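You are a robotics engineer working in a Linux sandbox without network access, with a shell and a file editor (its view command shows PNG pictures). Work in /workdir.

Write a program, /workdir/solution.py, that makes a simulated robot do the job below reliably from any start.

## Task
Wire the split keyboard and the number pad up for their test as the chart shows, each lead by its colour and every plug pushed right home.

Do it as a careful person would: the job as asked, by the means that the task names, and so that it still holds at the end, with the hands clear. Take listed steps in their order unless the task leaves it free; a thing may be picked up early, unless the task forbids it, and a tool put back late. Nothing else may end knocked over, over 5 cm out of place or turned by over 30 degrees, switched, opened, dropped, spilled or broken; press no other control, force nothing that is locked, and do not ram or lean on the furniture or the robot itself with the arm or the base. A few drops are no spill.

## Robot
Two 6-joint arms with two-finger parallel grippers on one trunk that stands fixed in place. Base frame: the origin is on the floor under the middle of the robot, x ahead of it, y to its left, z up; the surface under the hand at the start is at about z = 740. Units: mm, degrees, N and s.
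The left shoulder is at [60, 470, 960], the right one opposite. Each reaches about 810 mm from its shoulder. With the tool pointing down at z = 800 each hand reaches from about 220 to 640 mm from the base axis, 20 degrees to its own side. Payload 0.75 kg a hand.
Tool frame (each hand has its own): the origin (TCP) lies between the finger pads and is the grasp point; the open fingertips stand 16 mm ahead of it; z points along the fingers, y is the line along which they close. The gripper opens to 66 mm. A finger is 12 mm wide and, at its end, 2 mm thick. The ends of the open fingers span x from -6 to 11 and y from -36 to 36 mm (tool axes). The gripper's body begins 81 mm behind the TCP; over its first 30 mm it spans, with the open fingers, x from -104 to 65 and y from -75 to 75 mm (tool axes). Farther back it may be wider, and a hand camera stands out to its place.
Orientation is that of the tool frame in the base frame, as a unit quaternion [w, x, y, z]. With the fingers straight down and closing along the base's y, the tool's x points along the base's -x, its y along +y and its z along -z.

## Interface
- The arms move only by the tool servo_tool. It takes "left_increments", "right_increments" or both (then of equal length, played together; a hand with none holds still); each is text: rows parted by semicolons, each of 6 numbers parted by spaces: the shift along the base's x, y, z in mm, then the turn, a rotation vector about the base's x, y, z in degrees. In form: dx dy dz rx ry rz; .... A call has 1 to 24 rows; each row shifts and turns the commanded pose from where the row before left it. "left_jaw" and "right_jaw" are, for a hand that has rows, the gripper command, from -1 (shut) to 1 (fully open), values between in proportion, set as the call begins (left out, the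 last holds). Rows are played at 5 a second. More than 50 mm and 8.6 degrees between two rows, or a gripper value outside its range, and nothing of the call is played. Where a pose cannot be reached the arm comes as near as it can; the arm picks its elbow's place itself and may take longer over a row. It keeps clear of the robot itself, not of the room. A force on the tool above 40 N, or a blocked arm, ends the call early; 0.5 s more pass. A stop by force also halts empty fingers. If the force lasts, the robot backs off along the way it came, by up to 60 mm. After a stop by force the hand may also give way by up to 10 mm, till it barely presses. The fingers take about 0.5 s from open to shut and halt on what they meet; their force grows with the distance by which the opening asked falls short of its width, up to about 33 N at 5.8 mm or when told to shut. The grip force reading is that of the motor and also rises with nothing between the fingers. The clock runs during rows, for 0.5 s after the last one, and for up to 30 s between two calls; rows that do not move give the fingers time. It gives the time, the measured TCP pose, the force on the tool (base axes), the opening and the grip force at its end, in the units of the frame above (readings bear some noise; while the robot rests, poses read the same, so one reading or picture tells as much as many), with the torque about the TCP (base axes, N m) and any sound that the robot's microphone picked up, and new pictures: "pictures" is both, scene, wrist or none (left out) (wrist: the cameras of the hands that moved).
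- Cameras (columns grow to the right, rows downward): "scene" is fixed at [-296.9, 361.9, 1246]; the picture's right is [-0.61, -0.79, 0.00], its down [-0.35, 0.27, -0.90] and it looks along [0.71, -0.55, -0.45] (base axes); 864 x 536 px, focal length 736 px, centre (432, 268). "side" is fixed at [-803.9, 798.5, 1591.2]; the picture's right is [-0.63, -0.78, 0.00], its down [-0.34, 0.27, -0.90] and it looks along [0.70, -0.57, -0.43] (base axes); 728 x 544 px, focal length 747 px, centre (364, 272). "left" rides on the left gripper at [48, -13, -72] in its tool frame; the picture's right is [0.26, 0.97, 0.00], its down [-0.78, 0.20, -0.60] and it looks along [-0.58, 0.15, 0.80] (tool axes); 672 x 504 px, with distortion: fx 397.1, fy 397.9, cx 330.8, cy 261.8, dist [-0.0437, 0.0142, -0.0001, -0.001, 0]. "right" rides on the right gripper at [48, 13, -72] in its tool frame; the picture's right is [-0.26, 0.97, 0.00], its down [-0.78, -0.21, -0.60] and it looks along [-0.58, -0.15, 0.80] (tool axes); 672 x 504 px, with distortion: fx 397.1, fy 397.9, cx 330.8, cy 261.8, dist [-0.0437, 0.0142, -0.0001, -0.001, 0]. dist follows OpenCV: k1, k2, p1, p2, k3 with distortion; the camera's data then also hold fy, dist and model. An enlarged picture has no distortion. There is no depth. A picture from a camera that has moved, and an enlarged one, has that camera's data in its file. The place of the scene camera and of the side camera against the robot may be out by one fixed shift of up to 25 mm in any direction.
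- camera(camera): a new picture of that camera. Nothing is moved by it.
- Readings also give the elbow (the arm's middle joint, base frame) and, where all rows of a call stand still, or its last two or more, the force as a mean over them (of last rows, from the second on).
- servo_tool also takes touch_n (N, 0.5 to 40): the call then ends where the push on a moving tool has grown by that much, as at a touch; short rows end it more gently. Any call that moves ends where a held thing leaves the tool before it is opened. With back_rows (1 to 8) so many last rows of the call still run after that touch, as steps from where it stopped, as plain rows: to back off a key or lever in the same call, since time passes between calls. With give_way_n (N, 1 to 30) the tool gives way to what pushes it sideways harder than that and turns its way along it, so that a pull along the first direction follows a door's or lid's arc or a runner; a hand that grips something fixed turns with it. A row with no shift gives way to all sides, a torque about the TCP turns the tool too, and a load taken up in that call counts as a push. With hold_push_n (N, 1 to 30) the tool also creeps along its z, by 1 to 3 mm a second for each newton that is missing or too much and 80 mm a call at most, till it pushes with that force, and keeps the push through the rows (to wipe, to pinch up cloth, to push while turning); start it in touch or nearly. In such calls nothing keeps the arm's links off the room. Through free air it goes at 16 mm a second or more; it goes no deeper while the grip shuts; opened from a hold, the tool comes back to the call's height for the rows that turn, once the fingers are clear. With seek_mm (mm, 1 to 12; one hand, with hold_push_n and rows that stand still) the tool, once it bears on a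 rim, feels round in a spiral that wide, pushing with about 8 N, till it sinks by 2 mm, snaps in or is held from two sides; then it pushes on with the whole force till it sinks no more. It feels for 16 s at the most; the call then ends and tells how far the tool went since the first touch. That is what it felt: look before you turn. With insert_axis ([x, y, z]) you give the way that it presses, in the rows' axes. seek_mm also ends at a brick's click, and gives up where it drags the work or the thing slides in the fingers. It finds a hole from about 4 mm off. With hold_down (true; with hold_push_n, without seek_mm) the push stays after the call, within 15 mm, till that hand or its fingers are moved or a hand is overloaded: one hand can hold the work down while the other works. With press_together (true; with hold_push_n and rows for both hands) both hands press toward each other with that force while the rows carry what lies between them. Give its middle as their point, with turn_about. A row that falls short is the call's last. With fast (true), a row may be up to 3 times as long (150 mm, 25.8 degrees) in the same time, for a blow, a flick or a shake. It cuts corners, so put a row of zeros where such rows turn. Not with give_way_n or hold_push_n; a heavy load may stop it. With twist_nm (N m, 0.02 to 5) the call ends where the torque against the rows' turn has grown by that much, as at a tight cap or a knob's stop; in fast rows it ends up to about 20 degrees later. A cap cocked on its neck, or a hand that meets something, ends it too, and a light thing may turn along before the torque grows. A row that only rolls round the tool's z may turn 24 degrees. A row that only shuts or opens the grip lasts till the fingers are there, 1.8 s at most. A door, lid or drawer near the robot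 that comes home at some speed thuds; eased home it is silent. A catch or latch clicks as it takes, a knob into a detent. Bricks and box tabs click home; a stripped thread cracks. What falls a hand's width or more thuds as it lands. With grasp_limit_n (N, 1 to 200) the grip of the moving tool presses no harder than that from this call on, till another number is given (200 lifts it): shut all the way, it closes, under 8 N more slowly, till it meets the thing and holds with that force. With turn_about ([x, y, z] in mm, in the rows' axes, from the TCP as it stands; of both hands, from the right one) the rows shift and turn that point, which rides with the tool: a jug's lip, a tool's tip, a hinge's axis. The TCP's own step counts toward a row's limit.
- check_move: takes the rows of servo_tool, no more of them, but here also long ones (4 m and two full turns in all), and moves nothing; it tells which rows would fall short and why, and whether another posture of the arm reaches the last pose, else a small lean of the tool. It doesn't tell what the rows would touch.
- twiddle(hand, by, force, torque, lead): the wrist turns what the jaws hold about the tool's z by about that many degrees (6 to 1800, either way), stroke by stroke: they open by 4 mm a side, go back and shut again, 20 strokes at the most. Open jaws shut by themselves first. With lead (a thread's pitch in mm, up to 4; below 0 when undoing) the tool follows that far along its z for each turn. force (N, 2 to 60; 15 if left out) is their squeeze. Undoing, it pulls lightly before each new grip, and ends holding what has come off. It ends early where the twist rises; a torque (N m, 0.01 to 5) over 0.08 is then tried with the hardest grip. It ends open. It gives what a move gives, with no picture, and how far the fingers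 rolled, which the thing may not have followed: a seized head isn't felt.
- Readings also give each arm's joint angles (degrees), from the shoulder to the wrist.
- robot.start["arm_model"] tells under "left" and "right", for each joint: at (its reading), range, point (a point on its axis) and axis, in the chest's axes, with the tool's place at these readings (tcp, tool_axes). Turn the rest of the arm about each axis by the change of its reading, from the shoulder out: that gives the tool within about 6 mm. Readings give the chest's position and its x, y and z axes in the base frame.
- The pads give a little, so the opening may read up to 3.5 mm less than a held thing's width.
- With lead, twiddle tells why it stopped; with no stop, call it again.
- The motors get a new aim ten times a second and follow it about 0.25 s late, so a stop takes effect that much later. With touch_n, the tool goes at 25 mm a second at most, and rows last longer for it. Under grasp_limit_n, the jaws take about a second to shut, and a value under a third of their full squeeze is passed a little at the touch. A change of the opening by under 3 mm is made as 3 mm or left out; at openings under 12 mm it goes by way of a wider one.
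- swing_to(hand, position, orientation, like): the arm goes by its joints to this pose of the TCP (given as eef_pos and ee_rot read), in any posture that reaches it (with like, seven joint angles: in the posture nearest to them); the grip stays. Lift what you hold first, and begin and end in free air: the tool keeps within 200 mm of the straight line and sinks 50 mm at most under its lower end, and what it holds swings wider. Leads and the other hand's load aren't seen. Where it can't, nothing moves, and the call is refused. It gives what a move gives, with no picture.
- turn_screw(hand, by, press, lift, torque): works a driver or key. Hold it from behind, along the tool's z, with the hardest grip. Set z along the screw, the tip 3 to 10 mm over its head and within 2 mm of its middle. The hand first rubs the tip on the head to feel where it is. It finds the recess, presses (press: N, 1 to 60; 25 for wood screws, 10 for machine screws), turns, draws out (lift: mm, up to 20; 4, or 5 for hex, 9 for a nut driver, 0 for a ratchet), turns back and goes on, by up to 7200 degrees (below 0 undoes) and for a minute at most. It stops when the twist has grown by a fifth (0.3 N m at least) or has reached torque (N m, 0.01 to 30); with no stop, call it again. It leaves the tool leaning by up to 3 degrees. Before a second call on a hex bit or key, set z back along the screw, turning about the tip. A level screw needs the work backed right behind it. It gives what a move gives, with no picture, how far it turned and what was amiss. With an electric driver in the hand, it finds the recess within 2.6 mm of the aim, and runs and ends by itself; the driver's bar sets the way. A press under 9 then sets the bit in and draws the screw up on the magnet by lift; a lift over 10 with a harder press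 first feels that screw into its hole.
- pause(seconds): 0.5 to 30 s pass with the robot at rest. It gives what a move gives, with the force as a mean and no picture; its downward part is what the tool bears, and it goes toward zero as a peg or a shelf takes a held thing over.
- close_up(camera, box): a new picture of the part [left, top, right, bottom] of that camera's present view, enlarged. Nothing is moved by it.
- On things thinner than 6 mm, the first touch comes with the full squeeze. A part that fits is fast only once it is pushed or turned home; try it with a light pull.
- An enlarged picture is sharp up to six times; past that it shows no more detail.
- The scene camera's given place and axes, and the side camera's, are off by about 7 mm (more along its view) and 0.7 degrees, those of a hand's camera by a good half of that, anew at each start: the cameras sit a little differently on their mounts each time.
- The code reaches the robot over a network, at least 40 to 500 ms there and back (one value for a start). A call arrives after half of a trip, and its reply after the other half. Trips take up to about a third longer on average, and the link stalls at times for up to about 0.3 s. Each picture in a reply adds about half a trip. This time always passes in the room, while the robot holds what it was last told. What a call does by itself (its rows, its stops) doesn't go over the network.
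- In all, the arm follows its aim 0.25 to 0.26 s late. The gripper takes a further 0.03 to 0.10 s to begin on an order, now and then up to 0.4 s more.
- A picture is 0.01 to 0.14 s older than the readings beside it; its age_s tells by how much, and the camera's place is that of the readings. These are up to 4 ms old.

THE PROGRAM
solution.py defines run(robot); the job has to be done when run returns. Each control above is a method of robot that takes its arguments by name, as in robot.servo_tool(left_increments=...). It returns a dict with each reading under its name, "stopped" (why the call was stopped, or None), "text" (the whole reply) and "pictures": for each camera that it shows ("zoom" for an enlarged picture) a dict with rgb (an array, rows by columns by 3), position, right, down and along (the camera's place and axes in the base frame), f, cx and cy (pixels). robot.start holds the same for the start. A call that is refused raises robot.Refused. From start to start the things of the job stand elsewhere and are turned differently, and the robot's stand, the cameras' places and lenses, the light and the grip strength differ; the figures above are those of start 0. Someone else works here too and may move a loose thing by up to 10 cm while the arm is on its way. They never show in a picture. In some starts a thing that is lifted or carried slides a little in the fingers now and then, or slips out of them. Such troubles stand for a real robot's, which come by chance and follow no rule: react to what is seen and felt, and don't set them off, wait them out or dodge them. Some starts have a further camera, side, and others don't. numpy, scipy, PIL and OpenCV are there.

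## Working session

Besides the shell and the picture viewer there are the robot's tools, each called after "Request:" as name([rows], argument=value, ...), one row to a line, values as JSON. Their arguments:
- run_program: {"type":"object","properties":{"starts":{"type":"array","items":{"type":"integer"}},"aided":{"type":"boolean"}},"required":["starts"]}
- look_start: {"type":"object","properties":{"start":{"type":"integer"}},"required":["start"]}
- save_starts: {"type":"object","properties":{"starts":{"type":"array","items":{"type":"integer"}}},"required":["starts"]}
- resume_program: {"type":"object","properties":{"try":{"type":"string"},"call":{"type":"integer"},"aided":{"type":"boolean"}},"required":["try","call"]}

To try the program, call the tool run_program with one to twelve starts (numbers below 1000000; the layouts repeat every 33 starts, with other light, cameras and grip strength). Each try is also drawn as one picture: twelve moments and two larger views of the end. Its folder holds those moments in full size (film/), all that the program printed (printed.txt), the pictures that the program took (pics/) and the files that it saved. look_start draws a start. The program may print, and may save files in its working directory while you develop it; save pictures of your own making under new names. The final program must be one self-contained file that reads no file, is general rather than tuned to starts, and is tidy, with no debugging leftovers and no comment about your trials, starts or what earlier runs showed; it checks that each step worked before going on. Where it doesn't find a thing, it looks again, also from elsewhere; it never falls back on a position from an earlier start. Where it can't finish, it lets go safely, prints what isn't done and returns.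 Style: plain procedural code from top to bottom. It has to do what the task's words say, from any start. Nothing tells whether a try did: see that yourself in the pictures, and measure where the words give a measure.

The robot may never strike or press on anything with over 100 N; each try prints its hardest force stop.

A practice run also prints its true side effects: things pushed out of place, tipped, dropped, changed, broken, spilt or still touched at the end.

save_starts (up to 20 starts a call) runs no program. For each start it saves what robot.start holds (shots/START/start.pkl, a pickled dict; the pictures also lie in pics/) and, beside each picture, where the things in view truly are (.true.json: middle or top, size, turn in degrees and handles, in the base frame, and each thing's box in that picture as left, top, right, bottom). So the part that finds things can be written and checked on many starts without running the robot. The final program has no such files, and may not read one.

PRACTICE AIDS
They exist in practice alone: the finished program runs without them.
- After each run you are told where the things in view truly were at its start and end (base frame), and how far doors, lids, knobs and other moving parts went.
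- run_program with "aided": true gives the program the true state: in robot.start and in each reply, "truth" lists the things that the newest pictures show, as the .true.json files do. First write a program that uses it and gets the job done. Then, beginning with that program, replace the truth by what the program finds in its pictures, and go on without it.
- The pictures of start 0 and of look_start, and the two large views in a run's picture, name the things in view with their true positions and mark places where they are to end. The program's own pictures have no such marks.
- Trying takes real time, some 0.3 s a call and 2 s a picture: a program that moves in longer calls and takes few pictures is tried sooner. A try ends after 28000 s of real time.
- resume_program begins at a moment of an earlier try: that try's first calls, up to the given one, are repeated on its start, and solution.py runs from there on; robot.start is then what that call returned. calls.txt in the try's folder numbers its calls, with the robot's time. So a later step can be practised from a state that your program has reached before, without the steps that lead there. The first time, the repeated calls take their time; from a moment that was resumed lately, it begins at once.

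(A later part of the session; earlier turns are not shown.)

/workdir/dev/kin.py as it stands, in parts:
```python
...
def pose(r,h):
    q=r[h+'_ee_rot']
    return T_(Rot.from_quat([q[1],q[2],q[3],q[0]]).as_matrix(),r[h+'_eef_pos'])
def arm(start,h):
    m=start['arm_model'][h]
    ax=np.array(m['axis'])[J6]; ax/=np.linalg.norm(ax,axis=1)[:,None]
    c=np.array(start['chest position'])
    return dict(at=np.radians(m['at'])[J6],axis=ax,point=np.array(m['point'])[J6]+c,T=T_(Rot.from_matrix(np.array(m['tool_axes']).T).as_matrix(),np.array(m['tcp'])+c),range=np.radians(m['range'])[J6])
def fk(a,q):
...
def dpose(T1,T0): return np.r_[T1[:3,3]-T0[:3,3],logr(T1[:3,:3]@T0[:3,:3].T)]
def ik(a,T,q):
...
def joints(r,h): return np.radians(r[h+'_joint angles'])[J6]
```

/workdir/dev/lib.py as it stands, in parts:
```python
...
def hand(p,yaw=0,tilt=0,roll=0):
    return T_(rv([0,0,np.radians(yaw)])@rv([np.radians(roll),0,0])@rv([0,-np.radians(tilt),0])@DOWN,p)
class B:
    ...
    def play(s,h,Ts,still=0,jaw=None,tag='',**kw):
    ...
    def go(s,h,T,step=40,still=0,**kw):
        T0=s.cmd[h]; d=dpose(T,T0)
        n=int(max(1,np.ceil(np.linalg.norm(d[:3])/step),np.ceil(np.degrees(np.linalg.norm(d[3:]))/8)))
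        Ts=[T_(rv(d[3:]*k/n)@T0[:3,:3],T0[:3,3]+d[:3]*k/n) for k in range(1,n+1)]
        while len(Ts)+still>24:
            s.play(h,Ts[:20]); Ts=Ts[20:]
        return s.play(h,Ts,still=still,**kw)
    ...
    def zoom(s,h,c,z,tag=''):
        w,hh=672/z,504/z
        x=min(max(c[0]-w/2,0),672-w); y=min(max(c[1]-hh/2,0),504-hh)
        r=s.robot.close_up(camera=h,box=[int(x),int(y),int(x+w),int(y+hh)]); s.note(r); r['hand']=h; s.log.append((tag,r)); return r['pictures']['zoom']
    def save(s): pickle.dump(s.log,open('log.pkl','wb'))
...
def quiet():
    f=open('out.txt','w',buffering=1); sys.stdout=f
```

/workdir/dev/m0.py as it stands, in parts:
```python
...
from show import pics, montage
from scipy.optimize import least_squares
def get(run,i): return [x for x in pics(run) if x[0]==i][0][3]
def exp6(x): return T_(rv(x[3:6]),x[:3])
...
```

View /workdir/tmp/m.png

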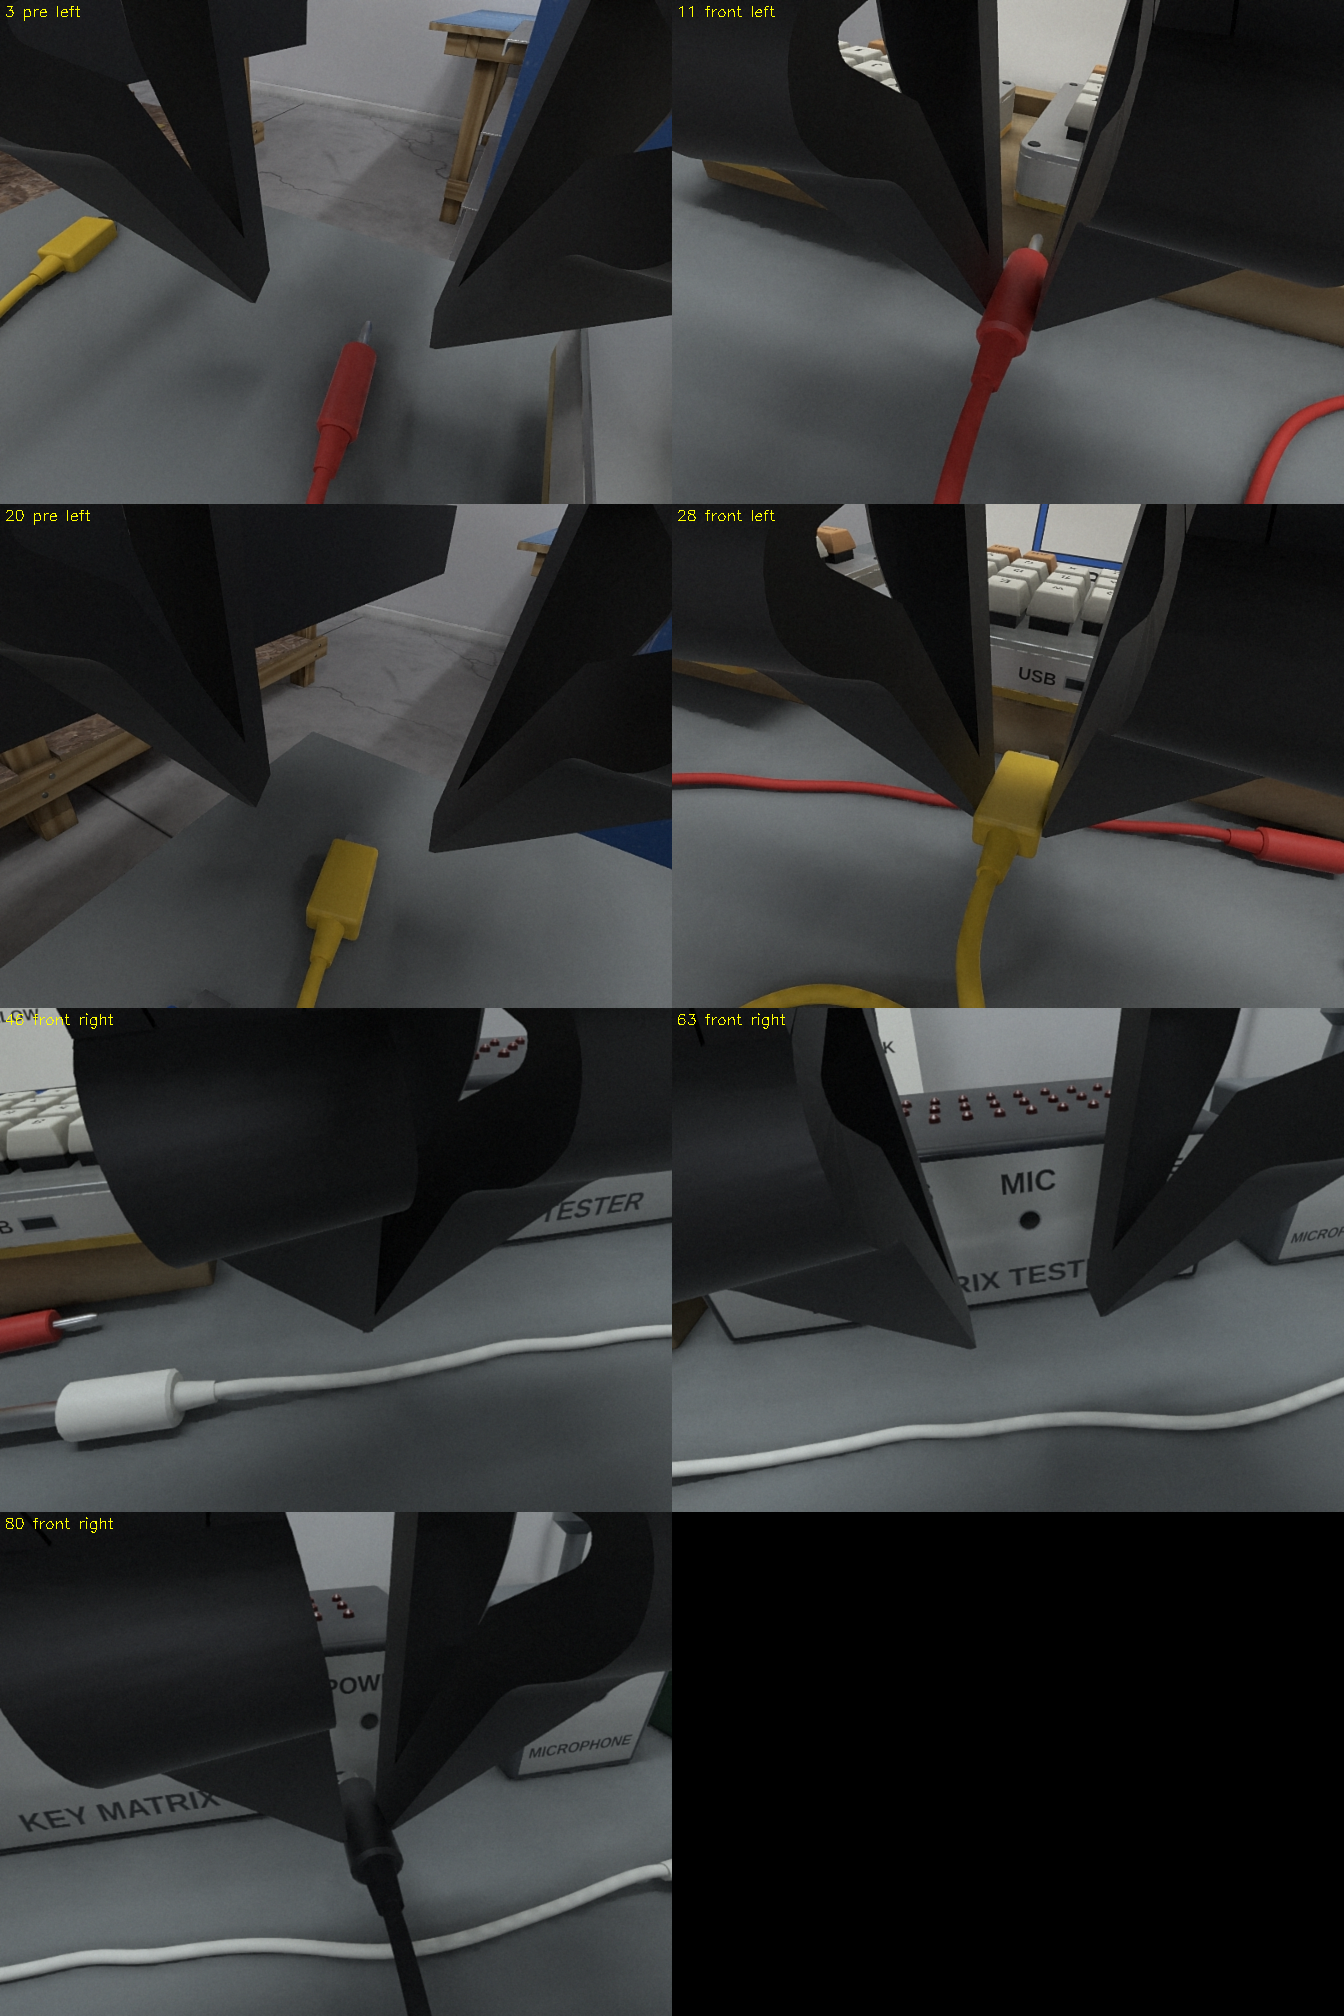

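```bash
cd /workdir; cat > dev/t3.py <<'E'
import sys; sys.path.insert(0,'/workdir/dev')
from lib import *
for run in ('005_start0','006_start1','006_start19','006_start26'):
    L=pickle.load(open(f'/workdir/runs/{run}/log.pkl','rb')); S=L[0][1]
    for h in ('left','right'):
        a=arm(S,h); O=[];TAU=[];D=[];qp=None;tags=[]
        for tag,r in L:
            if r.get('hand')!=h or 'cmd' not in r or r['stopped'] or 'reach' in r['text']: continue
            qm,_=ik(a,pose(r,h),joints(r,h)); qc,e=ik(a,r['cmd'],qm)
            if e>0.1: continue
            _,J=fk(a,qm); F=np.r_[np.array(r.get(h+'_mean force',r[h+'_force']))/1000,r[h+'_ft_torque']]
            O.append(np.degrees(qc-qm)); TAU.append(J.T@F); D.append(np.degrees(qm-qp) if qp is not None else qm*0); qp=qm; tags.append(tag)
        O,TAU,D=map(np.array,(O,TAU,D))
        ok=np.abs(O).max(1)<3
        print(run,h,ok.sum())
        for j in range(6):
            c=np.polyfit(O[ok,j],TAU[ok,j],1); res=np.std(TAU[ok,j]-np.polyval(c,O[ok,j]))
            free=ok&np.array([t not in('down','shut') for t in tags])
            up=O[free&(D[:,j]>2),j]; dn=O[free&(D[:,j]<-2),j]
            print('  j%d K %.0f Nm/rad  c %.2f res %.2f  up %.2f+-%.2f dn %.2f+-%.2f'%(j,-np.degrees(c[0]),c[1],res,np.median(up),np.std(up),np.median(dn),np.std(dn)))
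E
python3 dev/t3.py 2>&1 | head -42
```

```text
005_start0 left 27
  j0 K 10 Nm/rad  c 0.02 res 0.32  up -0.16+-0.40 dn -0.85+-0.36
  j1 K 61 Nm/rad  c -0.03 res 1.65  up 1.16+-0.37 dn -0.77+-0.49
  j2 K 53 Nm/rad  c -0.62 res 1.48  up 1.17+-0.76 dn -1.20+-1.65
  j3 K 8 Nm/rad  c 0.09 res 0.22  up 1.26+-0.64 dn 0.34+-0.44
  j4 K -8 Nm/rad  c -0.05 res 1.36  up -1.86+-0.43 dn -1.73+-1.42
  j5 K 8 Nm/rad  c -0.06 res 0.09  up -0.14+-0.22 dn -0.50+-0.32
005_start0 right 60
  j0 K -1 Nm/rad  c -0.06 res 0.31  up -0.19+-0.48 dn -0.36+-0.39
  j1 K 13 Nm/rad  c 0.40 res 1.83  up 0.38+-1.11 dn 0.07+-1.61
  j2 K 82 Nm/rad  c 0.12 res 1.30  up -0.14+-0.55 dn 0.07+-0.47
  j3 K -1 Nm/rad  c -0.01 res 0.20  up -1.22+-0.84 dn -0.25+-1.25
  j4 K 21 Nm/rad  c -0.28 res 0.84  up -1.43+-0.56 dn -1.54+-0.71
  j5 K 1 Nm/rad  c 0.01 res 0.07  up 0.56+-0.75 dn 0.84+-1.15
006_start1 left 17
  j0 K -2 Nm/rad  c -0.03 res 0.29  up 0.15+-0.35 dn -0.29+-0.25
  j1 K 14 Nm/rad  c 0.51 res 0.61  up 1.32+-0.41 dn 0.43+-0.52
  j2 K 88 Nm/rad  c -1.14 res 1.72  up -0.57+-0.62 dn -1.39+-0.89
  j3 K 1 Nm/rad  c -0.03 res 0.14  up 0.17+-1.05 dn -0.59+-0.64
  j4 K -70 Nm/rad  c -0.08 res 1.22  up 0.23+-0.70 dn 0.04+-0.37
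  j5 K -2 Nm/rad  c -0.01 res 0.06  up 0.01+-1.17 dn 0.28+-0.25
006_start1 right 20
  j0 K 21 Nm/rad  c 0.11 res 0.24  up -0.01+-0.31 dn -0.34+-0.29
  j1 K -21 Nm/rad  c 0.38 res 0.43  up 1.09+-0.28 dn -0.50+-0.43
  j2 K 119 Nm/rad  c -2.40 res 1.71  up -0.60+-0.53 dn -1.85+-0.75
  j3 K 7 Nm/rad  c 0.04 res 0.11  up 0.66+-0.79 dn 0.71+-0.71
  j4 K -76 Nm/rad  c -0.67 res 1.39  up 0.74+-0.49 dn -0.04+-0.38
  j5 K -0 Nm/rad  c 0.01 res 0.10  up -0.34+-0.39 dn 0.20+-0.73
006_start19 left 17
  j0 K 9 Nm/rad  c 0.01 res 0.27  up 0.57+-0.20 dn -0.57+-0.38
  j1 K 10 Nm/rad  c 0.60 res 0.60  up 1.21+-0.48 dn 0.63+-0.60
  j2 K 91 Nm/rad  c -0.87 res 1.78  up -0.57+-0.49 dn -1.20+-0.60
  j3 K 0 Nm/rad  c -0.02 res 0.17  up 0.26+-0.75 dn -0.90+-0.40
  j4 K -83 Nm/rad  c 0.23 res 1.20  up -0.02+-0.38 dn 0.00+-0.47
  j5 K -1 Nm/rad  c -0.01 res 0.11  up 0.40+-1.29 dn -0.07+-0.33
006_start19 right 15
  j0 K 12 Nm/rad  c 0.16 res 0.25  up 0.11+-0.18 dn 0.04+-0.26
  j1 K -12 Nm/rad  c 0.51 res 0.45  up 0.64+-0.06 dn -0.28+-0.48
  j2 K 138 Nm/rad  c -1.75 res 1.50  up -0.28+-0.34 dn -1.09+-0.36
  j3 K 5 Nm/rad  c -0.03 res 0.10  up -0.14+-0.88 dn 0.12+-0.25
  j4 K -39 Nm/rad  c -0.47 res 1.34  up 0.62+-0.33 dn 0.03+-0.39
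  j5 K 1 Nm/rad  c 0.01 res 0.05  up 0.31+-0.54 dn 0.37+-0.89
```

```bash
cd /workdir; cat > solution.py <<'E'
import sys; sys.path.insert(0,'/workdir/dev')
from lib import *
def run(robot):
    quiet(); b=B(robot)
    try: main(b)
    finally: b.save()
def main(b):
    kb=[t for t in b.truth.values() if t['name']=='left keyboard half'][0]['centre']
    x=kb[0]-52; y=kb[1]
    rng=np.random.default_rng(0)
    for h,yy in (('right',y-340),('left',y)):
        a=b.arm[h]
        T=hand([x-45,yy,795],0,20)
        b.go(h,hand([x-80,yy,900],0,20)); b.go(h,T,still=2,tag='base')
        qm=lambda: ik(a,pose(b.r,h),joints(b.r,h))[0]
        q0=ik(a,T,qm())[0]
        for d in (1.5,1.0,0.5,0,-0.5,-1,-1.5,-1,-.5,0,.5,1,1.5):
            s=np.array([1,1,-1,1,-1,1])
            q=q0+np.radians(d)*s
            r=b.play(h,[fk(a,q)[0]],still=2,tag='sweep')
            print('   S',d,'q',np.degrees(qm()-q0)*s,'off',np.degrees(q-qm())*s,r[h+'_ft_torque'])
            if d==-1.5: lo=(q-qm())
        hi=q-qm(); up=np.maximum(hi,lo); dn=np.minimum(hi,lo)
        print('up',np.degrees(up),'dn',np.degrees(dn))
        for k in range(10):
            G=T.copy(); G[:3,3]+=rng.normal(size=3)*(3 if k<5 else 1)
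            for it in range(3):
                q=qm(); qg=ik(a,G,q)[0]; e=qg-q; tol=np.radians([.02,.02,.02,.06,.06,.1])
                off=np.where(e>tol,up,np.where(e<-tol,dn,(up+dn)/2))
                r=b.play(h,[fk(a,qg+off)[0]],still=2,tag='fine')
                q2=qm(); o=qg+off-q2
                print('   F',k,it,'want',np.degrees(e),'left',np.degrees(qg-q2),'mm',dpose(G,pose(r,h))[:3])
                up=np.where(e>tol,o+np.where(q2-q<tol/2,e,0),up); dn=np.where(e<-tol,o+np.where(q2-q>-tol/2,e,0),dn)
                if np.linalg.norm(dpose(G,pose(r,h))[:3])<0.25: break
            b.zoom(h,(331,240),1.8,'view')
        b.go(h,hand([x-100,yy,950],0,20))
        b.go(h,hand([300,300 if h=='left' else -450,950],0,0))
E
```

```text
(no output)
```

Request:
run_program(starts=[0,19], aided=true)

```text
start 0: the program ran to its end; ended at 124 s after 114 calls; force stops 0; side effects: none; picture: runs/007_start0/film.png
truly, at the start (base frame, mm): red test lead middle [428.0, 57.0, 743.0]; red small jack plug middle [404.0, 209.0, 745.0], turned 9.0 degrees; red small jack plug middle [453.0, -95.0, 745.0], turned -171.0 degrees; blue test lead middle [278.0, -84.0, 742.0]; blue narrow usb plug middle [271.0, 155.0, 744.0], turned 7.0 degrees; yellow test lead middle [315.0, 58.0, 743.0]; yellow narrow usb plug middle [278.0, 219.0, 744.0], turned 15.0 degrees; yellow wide usb plug middle [351.0, -105.0, 745.0], turned -167.0 degrees; white test lead middle [411.0, -300.0, 743.0]; white large jack plug middle [416.0, -133.0, 747.0], turned -2.0 degrees; white large jack plug middle [407.0, -467.0, 747.0], turned 178.0 degrees; black test lead middle [295.0, -406.0, 743.0]; black power plug middle [298.0, -230.0, 746.0], turned -1.0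 degrees; black power plug middle [294.0, -583.0, 746.0], turned 179.0 degrees; left keyboard half middle [522.0, 25.0, 786.0], turned 90.0 degrees; number pad middle [517.0, -106.0, 786.0], turned 88.0 degrees
truly, at the end (base frame, mm): red test lead middle [428.0, 57.0, 743.0]; red small jack plug middle [404.0, 209.0, 745.0], turned 9.0 degrees; red small jack plug middle [453.0, -95.0, 745.0], turned -171.0 degrees; blue test lead middle [278.0, -84.0, 742.0]; blue narrow usb plug middle [271.0, 155.0, 744.0], turned 7.0 degrees; yellow test lead middle [315.0, 58.0, 743.0]; yellow narrow usb plug middle [278.0, 219.0, 744.0], turned 15.0 degrees; yellow wide usb plug middle [351.0, -105.0, 745.0], turned -167.0 degrees; white test lead middle [411.0, -300.0, 743.0]; white large jack plug middle [416.0, -133.0, 747.0], turned -2.0 degrees; white large jack plug middle [407.0, -467.0, 747.0], turned 178.0 degrees; black test lead middle [295.0, -406.0, 743.0]; black power plug middle [298.0, -230.0, 746.0], turned -1.0 degrees; black power plug middle [294.0, -583.0, 746.0], turned 179.0 degrees; right keyboard half middle [501.0, 168.0, 785.0], turned 88.0 degrees; left keyboard half middle [522.0, 25.0, 786.0], turned 90.0 degrees

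start 19: the program ran to its end; ended at 123 s after 114 calls; force stops 0; side effects: none; picture: runs/007_start19/film.png
truly, at the start (base frame, mm): red test lead middle [439.0, 130.0, 743.0]; red small jack plug middle [441.0, 284.0, 745.0], turned -1.0 degrees; red small jack plug middle [438.0, -24.0, 745.0], turned 180.0 degrees; blue test lead middle [292.0, 52.0, 742.0]; blue narrow usb plug middle [280.0, 292.0, 744.0], turned 3.0 degrees; blue wide usb plug middle [303.0, -189.0, 745.0], turned -177.0 degrees; yellow test lead middle [375.0, 132.0, 743.0]; yellow narrow usb plug middle [387.0, 297.0, 744.0], turned -4.0 degrees; yellow wide usb plug middle [362.0, -34.0, 745.0], turned 176.0 degrees; white test lead middle [438.0, -275.0, 743.0]; white large jack plug middle [441.0, -108.0, 747.0], turned -1.0 degrees; white large jack plug middle [438.0, -442.0, 747.0], turned 180.0 degrees; black test lead middle [303.0, -387.0, 743.0]; black power plug middle [349.0, -217.0, 746.0], turned -15.0 degrees; black power plug middle [257.0, -558.0, 746.0], turned 165.0 degrees; left keyboard half middle [522.0, 75.0, 786.0], turned 90.0 degrees
truly, at the end (base frame, mm): red test lead middle [439.0, 130.0, 743.0]; red small jack plug middle [441.0, 284.0, 745.0], turned -1.0 degrees; red small jack plug middle [438.0, -24.0, 745.0], turned 180.0 degrees; blue test lead middle [292.0, 52.0, 742.0]; blue narrow usb plug middle [280.0, 292.0, 744.0], turned 3.0 degrees; blue wide usb plug middle [303.0, -189.0, 745.0], turned -177.0 degrees; yellow test lead middle [375.0, 132.0, 743.0]; yellow narrow usb plug middle [387.0, 297.0, 744.0], turned -4.0 degrees; yellow wide usb plug middle [362.0, -34.0, 745.0], turned 176.0 degrees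; white test lead middle [438.0, -275.0, 743.0]; white large jack plug middle [441.0, -108.0, 747.0], turned -1.0 degrees; white large jack plug middle [438.0, -442.0, 747.0], turned 180.0 degrees; black test lead middle [303.0, -387.0, 743.0]; black power plug middle [349.0, -217.0, 746.0], turned -15.0 degrees; black power plug middle [257.0, -558.0, 746.0], turned 165.0 degrees; right keyboard half middle [506.0, 211.0, 786.0], turned 91.0 degrees
```

```bash
cd /workdir; grep -E "^   S|^up|sweep" runs/007_start0/out.txt | sed -E 's/sweep right \[[^]]*\] err//; s/ w 65.9.*//' | head -27; grep "^   F" runs/007_start0/out.txt | head -26; python3 -c "
import pickle,numpy as np
S=pickle.load(open('shots/0/start.pkl','rb'));print(S['arm_model']['right'])"
```

```text
 [-4.68 -5.44  0.82 -0.57  0.1   0.23] F [-4.76, -3.21, 2.83]
   S 1.5 q [1.29 0.66 0.22 0.53 1.52 1.87] off [ 0.21  0.84  1.28  0.97 -0.02 -0.37] [-0.15, 0.08, 0.1]
 [-3.09 -0.51 -0.42  0.12  0.06 -0.03] F [0.34, 1.2, -0.24]
   S 1.0 q [1.11 0.7  0.32 0.78 1.36 1.44] off [-0.11  0.3   0.68  0.22 -0.36 -0.44] [0.09, -0.09, -0.03]
 [-3.93 -1.4  -3.66 -0.1   0.25  0.25] F [4.64, 3.27, -4.37]
   S 0.5 q [ 0.55  0.64 -0.31 -0.13  1.18  1.02] off [-0.05 -0.14  0.81  0.63 -0.68 -0.52] [0.03, -0.04, -0.03]
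 [-3.5  -0.2  -4.2  -0.13  0.42  0.09] F [5.53, 3.54, -5.22]
   S 0 q [ 0.19  0.39 -0.47 -0.37  0.38  0.53] off [-0.19 -0.39  0.47  0.37 -0.38 -0.53] [0.1, -0.07, -0.07]
 [-3.4   0.09 -4.35  0.02  0.48  0.2 ] F [5.72, 3.58, -5.04]
   S -0.5 q [-0.39 -0.09 -0.95 -0.37  0.01 -0.56] off [-0.11 -0.41  0.45 -0.13 -0.51  0.06] [0.17, -0.04, -0.15]
 [-4.23 -1.04 -3.3  -0.16  0.41  0.26] F [5.55, 3.22, -4.57]
   S -1 q [-0.9  -0.89 -1.72 -1.28 -0.6  -0.81] off [-0.1  -0.11  0.72  0.28 -0.4  -0.19] [-0.03, 0.11, -0.18]
 [-3.5  -0.09 -3.46  0.07  0.54 -0.08] F [5.47, 3.24, -5.27]
   S -1.5 q [-1.4  -1.23 -1.91 -1.14 -1.24 -1.55] off [-0.1  -0.27  0.41 -0.36 -0.26  0.05] [0.1, -0.05, -0.04]
 [-4.03 -4.54 -2.   -0.39  0.41  0.22] F [0.9, -0.03, -1.82]
   S -1 q [-1.34 -1.23 -1.93 -1.3  -0.76 -1.27] off [ 0.34  0.23  0.93  0.3  -0.24  0.27] [-0.12, 0.06, 0.09]
 [-4.4  -4.61  0.05 -0.39  0.12 -0.1 ] F [-3.91, -3.32, 2.44]
   S -0.5 q [-0.68 -1.14 -1.63 -1.4  -0.4   0.21] off [ 0.18  0.64  1.13  0.9  -0.1  -0.71] [-0.04, 0.09, 0.01]
 [-4.2  -4.8   0.9  -0.23 -0.04 -0.04] F [-5.07, -3.25, 2.55]
   S 0 q [-0.27 -0.83 -1.27 -0.84  0.31  0.56] off [ 0.27  0.83  1.27  0.84 -0.31 -0.56] [-0.14, 0.07, 0.07]
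 [-3.93 -5.    0.64  0.09  0.01 -0.19] F [-5.59, -2.98, 2.47]
   S 0.5 q [ 0.05 -0.31 -0.81  0.24  1.08  0.6 ] off [ 0.45  0.81  1.31  0.26 -0.58 -0.1 ] [-0.08, 0.07, -0.1]
 [-4.49 -4.41  0.88 -0.56 -0.05 -0.15] F [-4.49, -2.98, 3.24]
   S 1 q [ 1.02  0.23 -0.18 -0.68  0.94  2.61] off [-0.02  0.77  1.18  1.68  0.06 -1.61] [-0.04, 0.04, 0.0]
 [-4.88 -5.74  0.12 -0.31 -0.01  0.04] F [-4.51, -3.26, 3.37]
   S 1.5 q [ 1.19  0.68 -0.01  0.33  1.99  2.26] off [ 0.31  0.82  1.51  1.17 -0.49 -0.76] [-0.1, 0.08, 0.01]
up [ 0.31  0.82 -0.41  1.17  0.49  0.05] dn [-0.1  -0.27 -1.51 -0.36  0.26 -0.76]
   F 0 0 want [-1.28 -0.98 -0.07  0.13  2.29 -2.84] left [-0.04 -0.21  0.37 -0.68 -0.21  0.38] mm [-0.72 -1.2   0.32]
   F 0 1 want [-0.04 -0.21  0.37 -0.68 -0.21  0.38] left [-0.05  0.2  -0.25  1.41  0.26 -0.76] mm [-0.52  0.7  -0.98]
   F 0 2 want [-0.05  0.2  -0.25  1.41  0.26 -0.76] left [ 0.02  0.06 -0.24  0.51  0.26 -0.48] mm [0.38 0.6  0.22]
   F 1 0 want [-0.16  0.12 -0.09  0.38  0.02 -0.49] left [-0.02 -0.07  0.36 -0.16 -0.07  0.16] mm [-1.89 -1.21 -0.92]
   F 1 1 want [-0.02 -0.07  0.36 -0.16 -0.07  0.16] left [-0.09 -0.09  0.13  0.09 -0.03 -0.16] mm [-0.39 -0.71  0.08]
   F 1 2 want [-0.09 -0.09  0.13  0.09 -0.03 -0.16] left [-0.04  0.16 -0.13 -0.37  0.    0.3 ] mm [ 0.91 -0.31 -0.42]
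   F 2 0 want [ 0.35  1.31 -1.28 -0.62  0.1   0.89] left [-0.26 -0.05 -0.01  0.15 -0.47 -0.33] mm [ 1.71 -0.16  0.69]
   F 2 1 want [-0.26 -0.05 -0.01  0.15 -0.47 -0.33] left [-0.01  0.08  0.08 -0.17 -0.26  0.31] mm [ 0.01  0.14 -0.61]
   F 2 2 want [-0.01  0.08  0.08 -0.17 -0.26  0.31] left [-0.01  0.04 -0.11 -0.96  0.39  1.02] mm [ 0.71 -1.56  0.19]
   F 3 0 want [-0.11 -1.41  1.9  -1.55 -0.14  1.57] left [-0.02 -0.1   0.26  0.04 -0.38  0.  ] mm [-0.7   0.13 -0.18]
   F 3 1 want [-0.02 -0.1   0.26  0.04 -0.38  0.  ] left [ 0.05  0.01 -0.09  0.03  0.34 -0.14] mm [-0.3  -0.27  0.02]
   F 3 2 want [ 0.05  0.01 -0.09  0.03  0.34 -0.14] left [ 0.09 -0.   -0.06  0.99  0.29 -1.08] mm [-1.3   0.73 -0.28]
   F 4 0 want [ 0.54  0.37  0.5  -0.46 -0.41  0.85] left [ 0.13 -0.07  0.13  0.16 -0.1  -0.11] mm [-0.98  0.84 -0.04]
   F 4 1 want [ 0.13 -0.07  0.13  0.16 -0.1  -0.11] left [-0.2  -0.11 -0.07  0.94 -0.12 -0.12] mm [0.62 0.14 0.76]
   F 4 2 want [-0.2  -0.11 -0.07  0.94 -0.12 -0.12] left [-0.05  0.01  0.32 -0.81 -0.05  1.07] mm [-1.18 -1.86 -1.04]
   F 5 0 want [-0.53  0.11 -0.99  0.98  0.89 -1.26] left [ 0.04  0.09 -0.29  0.25  0.05 -0.21] mm [1.27 1.16 0.48]
   F 5 1 want [ 0.04  0.09 -0.29  0.25  0.05 -0.21] left [-0.02 -0.08  0.11  0.2  -0.26 -0.16] mm [-0.13  0.46  0.18]
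   F 5 2 want [-0.02 -0.08  0.11  0.2  -0.26 -0.16] left [ 0.04  0.11  0.02 -0.43  0.23  0.28] mm [-0.63 -0.94 -0.92]
   F 6 0 want [ 0.19  0.3  -0.38 -0.26  0.46  0.24] left [ 0.18  0.11 -0.17 -0.14  0.02  0.07] mm [ 0.41  1.44 -0.03]
   F 6 1 want [ 0.18  0.11 -0.17 -0.14  0.02  0.07] left [-0.16  0.06  0.04  0.02 -0.09 -0.04] mm [ 0.21 -0.96 -0.53]
   F 6 2 want [-0.16  0.06  0.04  0.02 -0.09 -0.04] left [ 0.11 -0.13 -0.02  0.02  0.26 -0.07] mm [-0.39  0.24  0.77]
   F 7 0 want [-0.23 -0.2  -0.04  0.33  0.25 -0.69] left [-0.02 -0.04  0.06  0.23 -0.25 -0.19] mm [0.07 0.53 0.15]
   F 7 1 want [-0.02 -0.04  0.06  0.23 -0.25 -0.19] left [ 0.1   0.18 -0.08 -0.3   0.05  0.38] mm [-0.03  0.33 -0.85]
   F 7 2 want [ 0.1   0.18 -0.08 -0.3   0.05  0.38] left [ 0.08  0.15 -0.06 -0.24  0.03  0.18] mm [-0.03  0.23 -0.75]
   F 8 0 want [ 0.23  0.33 -0.03 -0.56 -0.11  0.66] left [ 0.02 -0.    0.   -0.1   0.1  -0.01] mm [-0.2  -0.21 -0.04]
   F 8 1 want [ 0.02 -0.    0.   -0.1   0.1  -0.01] left [-0.31 -0.02  0.11  1.06 -0.15 -1.11] mm [-0.5  -1.11 -0.54]
{'at': [20.71, -5.14, 0.0, 95.63, 0.05, 90.5, 20.88], 'range': [[-175.0, 175.0], [-104.0, 70.0], [0.0, 0.0], [2.0, 178.0], [-175.0, 175.0], [-105.0, 126.0], [-175.0, 175.0]], 'point': [[60.0, -470.0, -48.0], [60.0, -470.0, 0.0], [60.0, -470.0, 0.0], [90.3, -458.5, 304.1], [277.4, -387.8, 302.4], [370.9, -352.4, 301.5], [369.2, -353.0, 196.8]], 'axis': [[0.0, 0.0, 1.0], [-0.3537, 0.9354, 0.0], [0.0, 0.0, 0.0], [-0.3537, 0.9354, 0.0], [0.9353, 0.3537, -0.0086], [-0.3537, 0.9354, 0.0009], [-0.0165, -0.0053, -0.9998]], 'slides': [False, False, False, False, False, False, False], 'tcp': [367.7, -353.5, 101.8], 'tool_axes': [[-0.9999, 0.0037, 0.0157], [0.0037, 1.0, -0.0054], [-0.0157, -0.0053, -0.9999]]}
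```

```bash
cd /workdir; cat > dev/t4.py <<'E'
import sys; sys.path.insert(0,'/workdir/dev')
from lib import *
from faces import *
run=sys.argv[1]
L=pickle.load(open(f'/workdir/runs/{run}/log.pkl','rb')); S=L[0][1]
kb=[t for t in S['truth'] if t['name']=='left keyboard half'][0]['centre']
for h,name,dy in (('right','tester',-315),('left','left half',0)):
    a=arm(S,h); P0=None
    for tag,r in L:
        if r.get('hand')!=h: continue
        if tag=='sweep' and h=='left':
            qm,_=ik(a,pose(r,h),joints(r,h)); qc,e=ik(a,r['cmd'],qm)
            print('read-ik',np.degrees(joints(r,h)-qm),'cmd-read',np.degrees(qc-joints(r,h)),r[h+'_mean force'],r[h+'_ft_torque'])
        if tag=='view':
            v=make_view(r['pictures']['zoom'])
            if P0 is None:
                P0,q,f=seek_face(v,name,frame(origin=[kb[0]-52,kb[1]+dy,778]),(30,30,25)); print(name,q,P0[:3,3],np.degrees(turn_vector(P0[:3,:3])),np.degrees(joints(last,h)))
                marks=[m for m in face_marks(name) if m['kind'] in [x[0]['kind'] for x in f]]; print([m['kind'] for m in marks])
            P,f=fit_face(v,P0,marks,(3,1.5,1),0.55,np.r_[5,5,5,np.radians([.1,.1,.1])])
            s=spot(25,0) if name=='tester' else spot(0,0)
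            print('   cam moved',v['pose'][:3,3]-P0[:3,3],'face seems',place(P,s)-place(P0,s),len(f),'px',pixels(v,place(P,s))-pixels(v,place(P0,s)))
        if 'cmd' in r: last=r
E
python3 dev/t4.py 007_start0; python3 dev/t4.py 007_start19 | grep -v read-ik
```

```text
tester 0.43370295 [ 472.33 -281.9   781.11] [ 2.18  0.2  -2.93] [ 27.5  19.  124.1 -26.4  20.9  50.9]
['MIC', 'POWER', 'TESTER', 'hole MIC', 'hole POWER', 'corner1-1', 'corner11']
   cam moved [-117.23  -20.7    66.99] face seems [0. 0. 0.] 7 px [0. 0.]
   cam moved [-117.43  -21.3    66.99] face seems [0. 0. 0.] 7 px [0. 0.]
   cam moved [-114.03  -15.9    63.29] face seems [ 0.  0. -0.] 6 px [-0. -0.]
   cam moved [-119.93  -22.1    65.59] face seems [0. 0. 0.] 7 px [0. 0.]
   cam moved [-123.13  -19.     62.69] face seems [ 0. -0. -0.] 6 px [-0. -0.]
   cam moved [-117.63  -19.9    65.99] face seems [ 0. -0. -0.] 7 px [-0. -0.]
   cam moved [-116.43  -19.     64.59] face seems [ 0.  0. -0.] 7 px [-0. -0.]
   cam moved [-116.03  -20.5    66.49] face seems [ 0.  0. -0.] 7 px [ 0. -0.]
   cam moved [-117.03  -19.     64.39] face seems [ 0.  0. -0.] 7 px [-0. -0.]
   cam moved [-118.93  -19.5    65.59] face seems [ 0. -0.  0.] 7 px [-0.  0.]
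read-ik [-0.01  0.05 -0.06  0.07  0.07 -0.06] cmd-read [ 0.19  1.62 -2.77  0.22  1.13  0.42] [-5.8, 10.44, 2.71] [0.18, -0.02, -0.11]
read-ik [-0.01  0.07 -0.08 -0.05  0.13  0.16] cmd-read [-0.21  1.12 -2.27  0.02  0.83 -0.08] [-1.84, 2.02, 0.53] [-0.07, 0.01, -0.03]
read-ik [ 0.01 -0.01  0.09  0.03 -0.09  0.02] cmd-read [-0.31  0.62 -1.77  0.22  1.13 -0.48] [3.49, -6.37, -1.06] [-0.16, 0.03, 0.12]
read-ik [-0.01  0.02  0.03 -0.05 -0.03  0.1 ] cmd-read [-0.21  0.12 -1.57  0.12  0.83 -0.58] [4.48, -7.55, -3.36] [-0.19, 0.03, 0.11]
read-ik [0.09 0.04 0.02 0.02 0.01 0.08] cmd-read [-0.11 -0.08 -1.67 -0.08  1.03  0.02] [6.05, -10.04, -4.35] [-0.11, 0.08, 0.04]
read-ik [ 0.02 -0.05  0.15  0.06 -0.17 -0.01] cmd-read [-0.21 -0.08 -1.67 -0.08  1.23 -0.38] [7.24, -11.48, -4.44] [-0.15, 0.03, 0.13]
read-ik [ 0.05 -0.08  0.09 -0.03 -0.14  0.08] cmd-read [-0.31 -0.28 -1.27 -0.08  0.83 -0.48] [6.86, -10.89, -4.45] [-0.16, 0.02, 0.1]
read-ik [ 0.03 -0.03  0.1   0.1  -0.07 -0.1 ] cmd-read [ 0.19  0.22 -1.87  0.22  0.73  0.02] [2.91, -4.14, -2.84] [0.08, -0.03, 0.04]
read-ik [ 0.04 -0.01 -0.05 -0.07  0.09  0.1 ] cmd-read [ 0.19  0.72 -2.27  0.22  1.03  0.02] [-0.9, 3.01, -0.58] [0.12, 0.07, -0.05]
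read-ik [ 0.   -0.07  0.16 -0.04 -0.09  0.02] cmd-read [ 0.29  1.22 -2.67  0.32  1.03  0.12] [-4.4, 8.04, 1.04] [0.14, -0.02, -0.11]
read-ik [ 0.06  0.01 -0.01 -0.06  0.01 -0.02] cmd-read [ 0.29  1.32 -2.27  0.12  0.63  0.52] [-6.13, 10.49, 2.2] [0.12, -0.03, -0.16]
read-ik [-0.01 -0.07  0.08  0.04 -0.02 -0.12] cmd-read [ 0.29  1.42 -2.27  0.02  0.63  0.52] [-6.27, 10.35, 2.38] [0.2, -0.02, -0.09]
read-ik [ 0.01  0.02  0.07 -0.14 -0.01  0.23] cmd-read [ 0.19  1.32 -2.37  0.52  1.03 -0.08] [-4.57, 7.46, 2.16] [0.15, 0.0, -0.08]
left half 0.529212 [469.65  19.85 780.88] [2.79 0.22 0.43] [ 56.6  48.6  67.5 -20.5  54.2  67.2]
['LINK', 'USB', 'hole LINK', 'hole USB', 'screw-15', 'screw199']
   cam moved [-117.45   -8.95   64.12] face seems [-0. -0. -0.] 6 px [-0. -0.]
   cam moved [-113.65   -4.65   63.32] face seems [-0.  0. -0.] 5 px [ 0. -0.]
   cam moved [-116.55   -7.85   67.62] face seems [ 0. -0.  0.] 5 px [-0.  0.]
   cam moved [-110.25  -11.55   69.22] face seems [ 0.  0. -0.] 5 px [0. 0.]
   cam moved [-109.65   -6.25   66.52] face seems [-0. -0. -0.] 5 px [ 0. -0.]
   cam moved [-114.85   -6.85   65.82] face seems [ 0. -0. -0.] 5 px [-0. -0.]
   cam moved [-112.45   -5.45   65.22] face seems [-0.  0. -0.] 5 px [ 0. -0.]
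   cam moved [-116.25   -6.65   64.82] face seems [-0.  0. -0.] 5 px [ 0. -0.]
   cam moved [-115.35   -7.35   65.62] face seems [-0.  0. -0.] 6 px [ 0. -0.]
   cam moved [-113.45   -7.15   64.72] face seems [-0. -0. -0.] 5 px [-0. -0.]
tester 0.3100639 [ 465.61 -230.49  787.65] [ 1.2  -0.77  4.05] [ 34.9  22.3 118.  -26.5  25.3  57.3]
['MIC', 'POWER', 'TESTER', 'hole MIC', 'hole POWER', 'corner11']
   cam moved [-111.11  -20.41   60.55] face seems [ 0. -0.  0.] 6 px [-0.  0.]
   cam moved [-110.51  -24.31   59.45] face seems [-0. -0. -0.] 6 px [-0. -0.]
   cam moved [-105.91  -19.71   57.45] face seems [ 0. -0. -0.] 5 px [-0. -0.]
   cam moved [-115.61  -24.81   58.05] face seems [0. 0. 0.] 5 px [0. 0.]
   cam moved [-118.31  -21.51   56.95] face seems [0. 0. 0.] 5 px [0. 0.]
   cam moved [-111.11  -23.21   58.25] face seems [0. 0. 0.] 5 px [0. 0.]
   cam moved [-110.71  -21.71   59.15] face seems [0. 0. 0.] 6 px [0. 0.]
   cam moved [-108.81  -23.61   58.65] face seems [-0. -0. -0.] 6 px [-0. -0.]
   cam moved [-109.01  -22.91   57.95] face seems [0. 0. 0.] 6 px [0. 0.]
   cam moved [-112.31  -22.01   59.35] face seems [-0. -0. -0.] 5 px [-0. -0.]
left half 0.57439035 [469.37  80.74 771.77] [-0.99  2.58 -0.23] [ 53.5  41.   82.2 -22.4  46.1  67.6]
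['LINK', 'USB', 'hole LINK', 'hole USB', 'screw199']
   cam moved [-117.17  -20.84   73.83] face seems [ 0. -0.  0.] 5 px [-0.  0.]
   cam moved [-113.77  -18.34   74.23] face seems [ 0. -0.  0.] 5 px [-0.  0.]
   cam moved [-116.77  -19.14   77.53] face seems [ 0. -0.  0.] 5 px [-0.  0.]
   cam moved [-112.37  -23.14   77.73] face seems [ 0. -0.  0.] 5 px [-0.  0.]
   cam moved [-109.07  -18.24   76.03] face seems [0. 0. 0.] 5 px [-0.  0.]
   cam moved [-116.57  -16.44   73.53] face seems [ 0. -0.  0.] 5 px [-0.  0.]
   cam moved [-113.47  -18.74   75.13] face seems [ 0. -0.  0.] 5 px [-0.  0.]
   cam moved [-115.37  -16.84   72.53] face seems [ 0. -0.  0.] 5 px [-0.  0.]
   cam moved [-113.77  -18.84   75.93] face seems [ 0. -0.  0.] 5 px [-0.  0.]
   cam moved [-113.67  -19.44   73.73] face seems [ 0. -0.  0.] 5 px [-0.  0.]
```

```bash
cd /workdir; python3 - <<'E'
s=open('dev/faces.py').read()
old=s[s.index("        def cost(step):"):s.index("        pose = prior @ nudge(step)\n    return pose, [(m, miss")]
s=s.replace(old,"""        step = solve(lambda step: np.einsum('nij,nj->ni', weights, misses(step)), gap(prior, pose), doubt)
""")
s=s.replace("# ---------------------------------------------------------------- faces",'''def gap(start, end):
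    """The nudge that takes one frame to the other."""
    change = inverse(start) @ end
    return np.r_[change[:3, 3], turn_vector(change[:3, :3])]

def solve(misses, step, doubt, rounds=4):
    """Robust least squares: misses gives rows of errors in units of their noise; step is expected within doubt of zero."""
    for _ in range(rounds):
        now = misses(step)
        slope = np.stack([(misses(step + 1e-3 * unit) - now).ravel() * 1e3 for unit in np.diag(doubt)], 1)
        change = np.zeros(len(step))
        for width in (8, 4, 2):
            left = now + (slope @ change).reshape(now.shape)
            weight = np.repeat(1 / (1 + (left ** 2).sum(1) / width ** 2), now.shape[1])
            change = -np.linalg.solve(slope.T * weight @ slope + np.eye(len(step)), slope.T * weight @ now.ravel() + step / doubt)
        step = step + change * doubt
    return step

# ---------------------------------------------------------------- faces''')
s=s.replace("from scipy.optimize import least_squares\n","")
open('dev/faces.py','w').write(s)
E
python3 dev/t4.py 007_start0 | grep -v read-ik; python3 dev/t4.py 007_start19 | grep -v read-ik | head -12
```

```text
tester 0.43345842 [ 471.82 -281.86  781.38] [ 2.25  0.36 -2.63] [ 27.5  19.  124.1 -26.4  20.9  50.9]
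['MIC', 'POWER', 'TESTER', 'hole MIC', 'hole POWER', 'corner1-1', 'corner11']
   cam moved [-116.72  -20.74   66.72] face seems [ 0.02 -0.   -0.02] 7 px [-0.02 -0.02]
   cam moved [-116.92  -21.34   66.72] face seems [ 0.19  0.08 -0.05] 7 px [0.53 0.2 ]
   cam moved [-113.52  -15.94   63.02] face seems [-0.4   0.06 -0.27] 6 px [-0.25 -2.39]
   cam moved [-119.42  -22.14   65.32] face seems [ 0.4   0.02 -0.02] 7 px [0.33 0.89]
   cam moved [-122.62  -19.04   62.42] face seems [ 0.7  -0.28 -0.47] 6 px [-1.36 -0.21]
   cam moved [-117.12  -19.94   65.72] face seems [ 1.35 -0.23 -0.85] 7 px [-0.92 -0.12]
   cam moved [-115.92  -19.04   64.32] face seems [ 2.26 -0.15 -1.58] 7 px [-0.42 -1.31]
   cam moved [-115.52  -20.54   66.22] face seems [ 0.06  0.09 -0.25] 7 px [ 0.31 -1.08]
   cam moved [-116.52  -19.04   64.12] face seems [ 3.45 -0.21 -2.21] 7 px [-0.36 -1.13]
   cam moved [-118.42  -19.54   65.32] face seems [ 0.19 -0.14 -0.11] 7 px [-0.68  0.14]
left half 0.622959 [469.85  19.83 780.76] [2.75 0.2  0.41] [ 56.6  48.6  67.5 -20.5  54.2  67.2]
['LINK', 'USB', 'hole LINK', 'hole USB', 'screw-15', 'screw199']
   cam moved [-117.65   -8.93   64.24] face seems [ 0.06  0.02 -0.03] 6 px [0.09 0.04]
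   cam moved [-113.85   -4.63   63.44] face seems [ 1.13  0.44 -0.97] 5 px [ 2.4  -1.19]
   cam moved [-116.75   -7.83   67.74] face seems [ 0.97  0.06 -0.36] 6 px [-0.21  0.91]
   cam moved [-110.45  -11.53   69.34] face seems [ 0.38  0.25 -0.32] 5 px [ 1.16 -0.13]
   cam moved [-109.85   -6.23   66.64] face seems [ 0.37  0.01 -0.55] 5 px [ 0.19 -1.53]
   cam moved [-115.05   -6.83   65.94] face seems [ 0.88  0.15 -0.58] 5 px [ 0.57 -0.23]
   cam moved [-112.65   -5.43   65.34] face seems [ 0.66  0.25 -0.75] 5 px [ 1.48 -1.45]
   cam moved [-116.45   -6.63   64.94] face seems [-0.13 -0.01 -0.02] 5 px [ 0.07 -0.41]
   cam moved [-115.55   -7.33   65.74] face seems [ 2.2   0.81 -1.35] 6 px [3.51 0.28]
   cam moved [-113.65   -7.13   64.84] face seems [-0.03 -0.07 -0.16] 5 px [-0.19 -0.92]
tester 0.31012794 [ 465.78 -230.49  787.56] [ 1.16 -0.78  3.97] [ 34.9  22.3 118.  -26.5  25.3  57.3]
['MIC', 'POWER', 'TESTER', 'hole MIC', 'hole POWER', 'corner11']
   cam moved [-111.28  -20.41   60.64] face seems [-0.02  0.    0.01] 6 px [-0.  0.]
   cam moved [-110.68  -24.31   59.54] face seems [-0.59  0.12 -0.11] 6 px [ 0.22 -2.22]
   cam moved [-106.08  -19.71   57.54] face seems [-0.33  0.27  0.  ] 5 px [ 1.3  -1.18]
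   cam moved [-115.78  -24.81   58.14] face seems [-0.28  0.3   0.07] 5 px [ 1.58 -0.64]
   cam moved [-118.48  -21.51   57.04] face seems [-0.3   0.33  0.43] 5 px [2.01 1.02]
   cam moved [-111.28  -23.21   58.34] face seems [-0.54  0.34  0.01] 5 px [ 1.62 -1.69]
   cam moved [-110.88  -21.71   59.24] face seems [-0.2   0.33 -0.03] 6 px [ 1.67 -0.99]
   cam moved [-108.98  -23.61   58.74] face seems [-0.63  0.52 -0.3 ] 6 px [ 2.27 -3.75]
   cam moved [-109.18  -22.91   58.04] face seems [-0.39  0.28  0.07] 6 px [ 1.44 -0.98]
   cam moved [-112.48  -22.01   59.44] face seems [-0.92  0.2   0.38] 5 px [ 0.88 -0.69]
```

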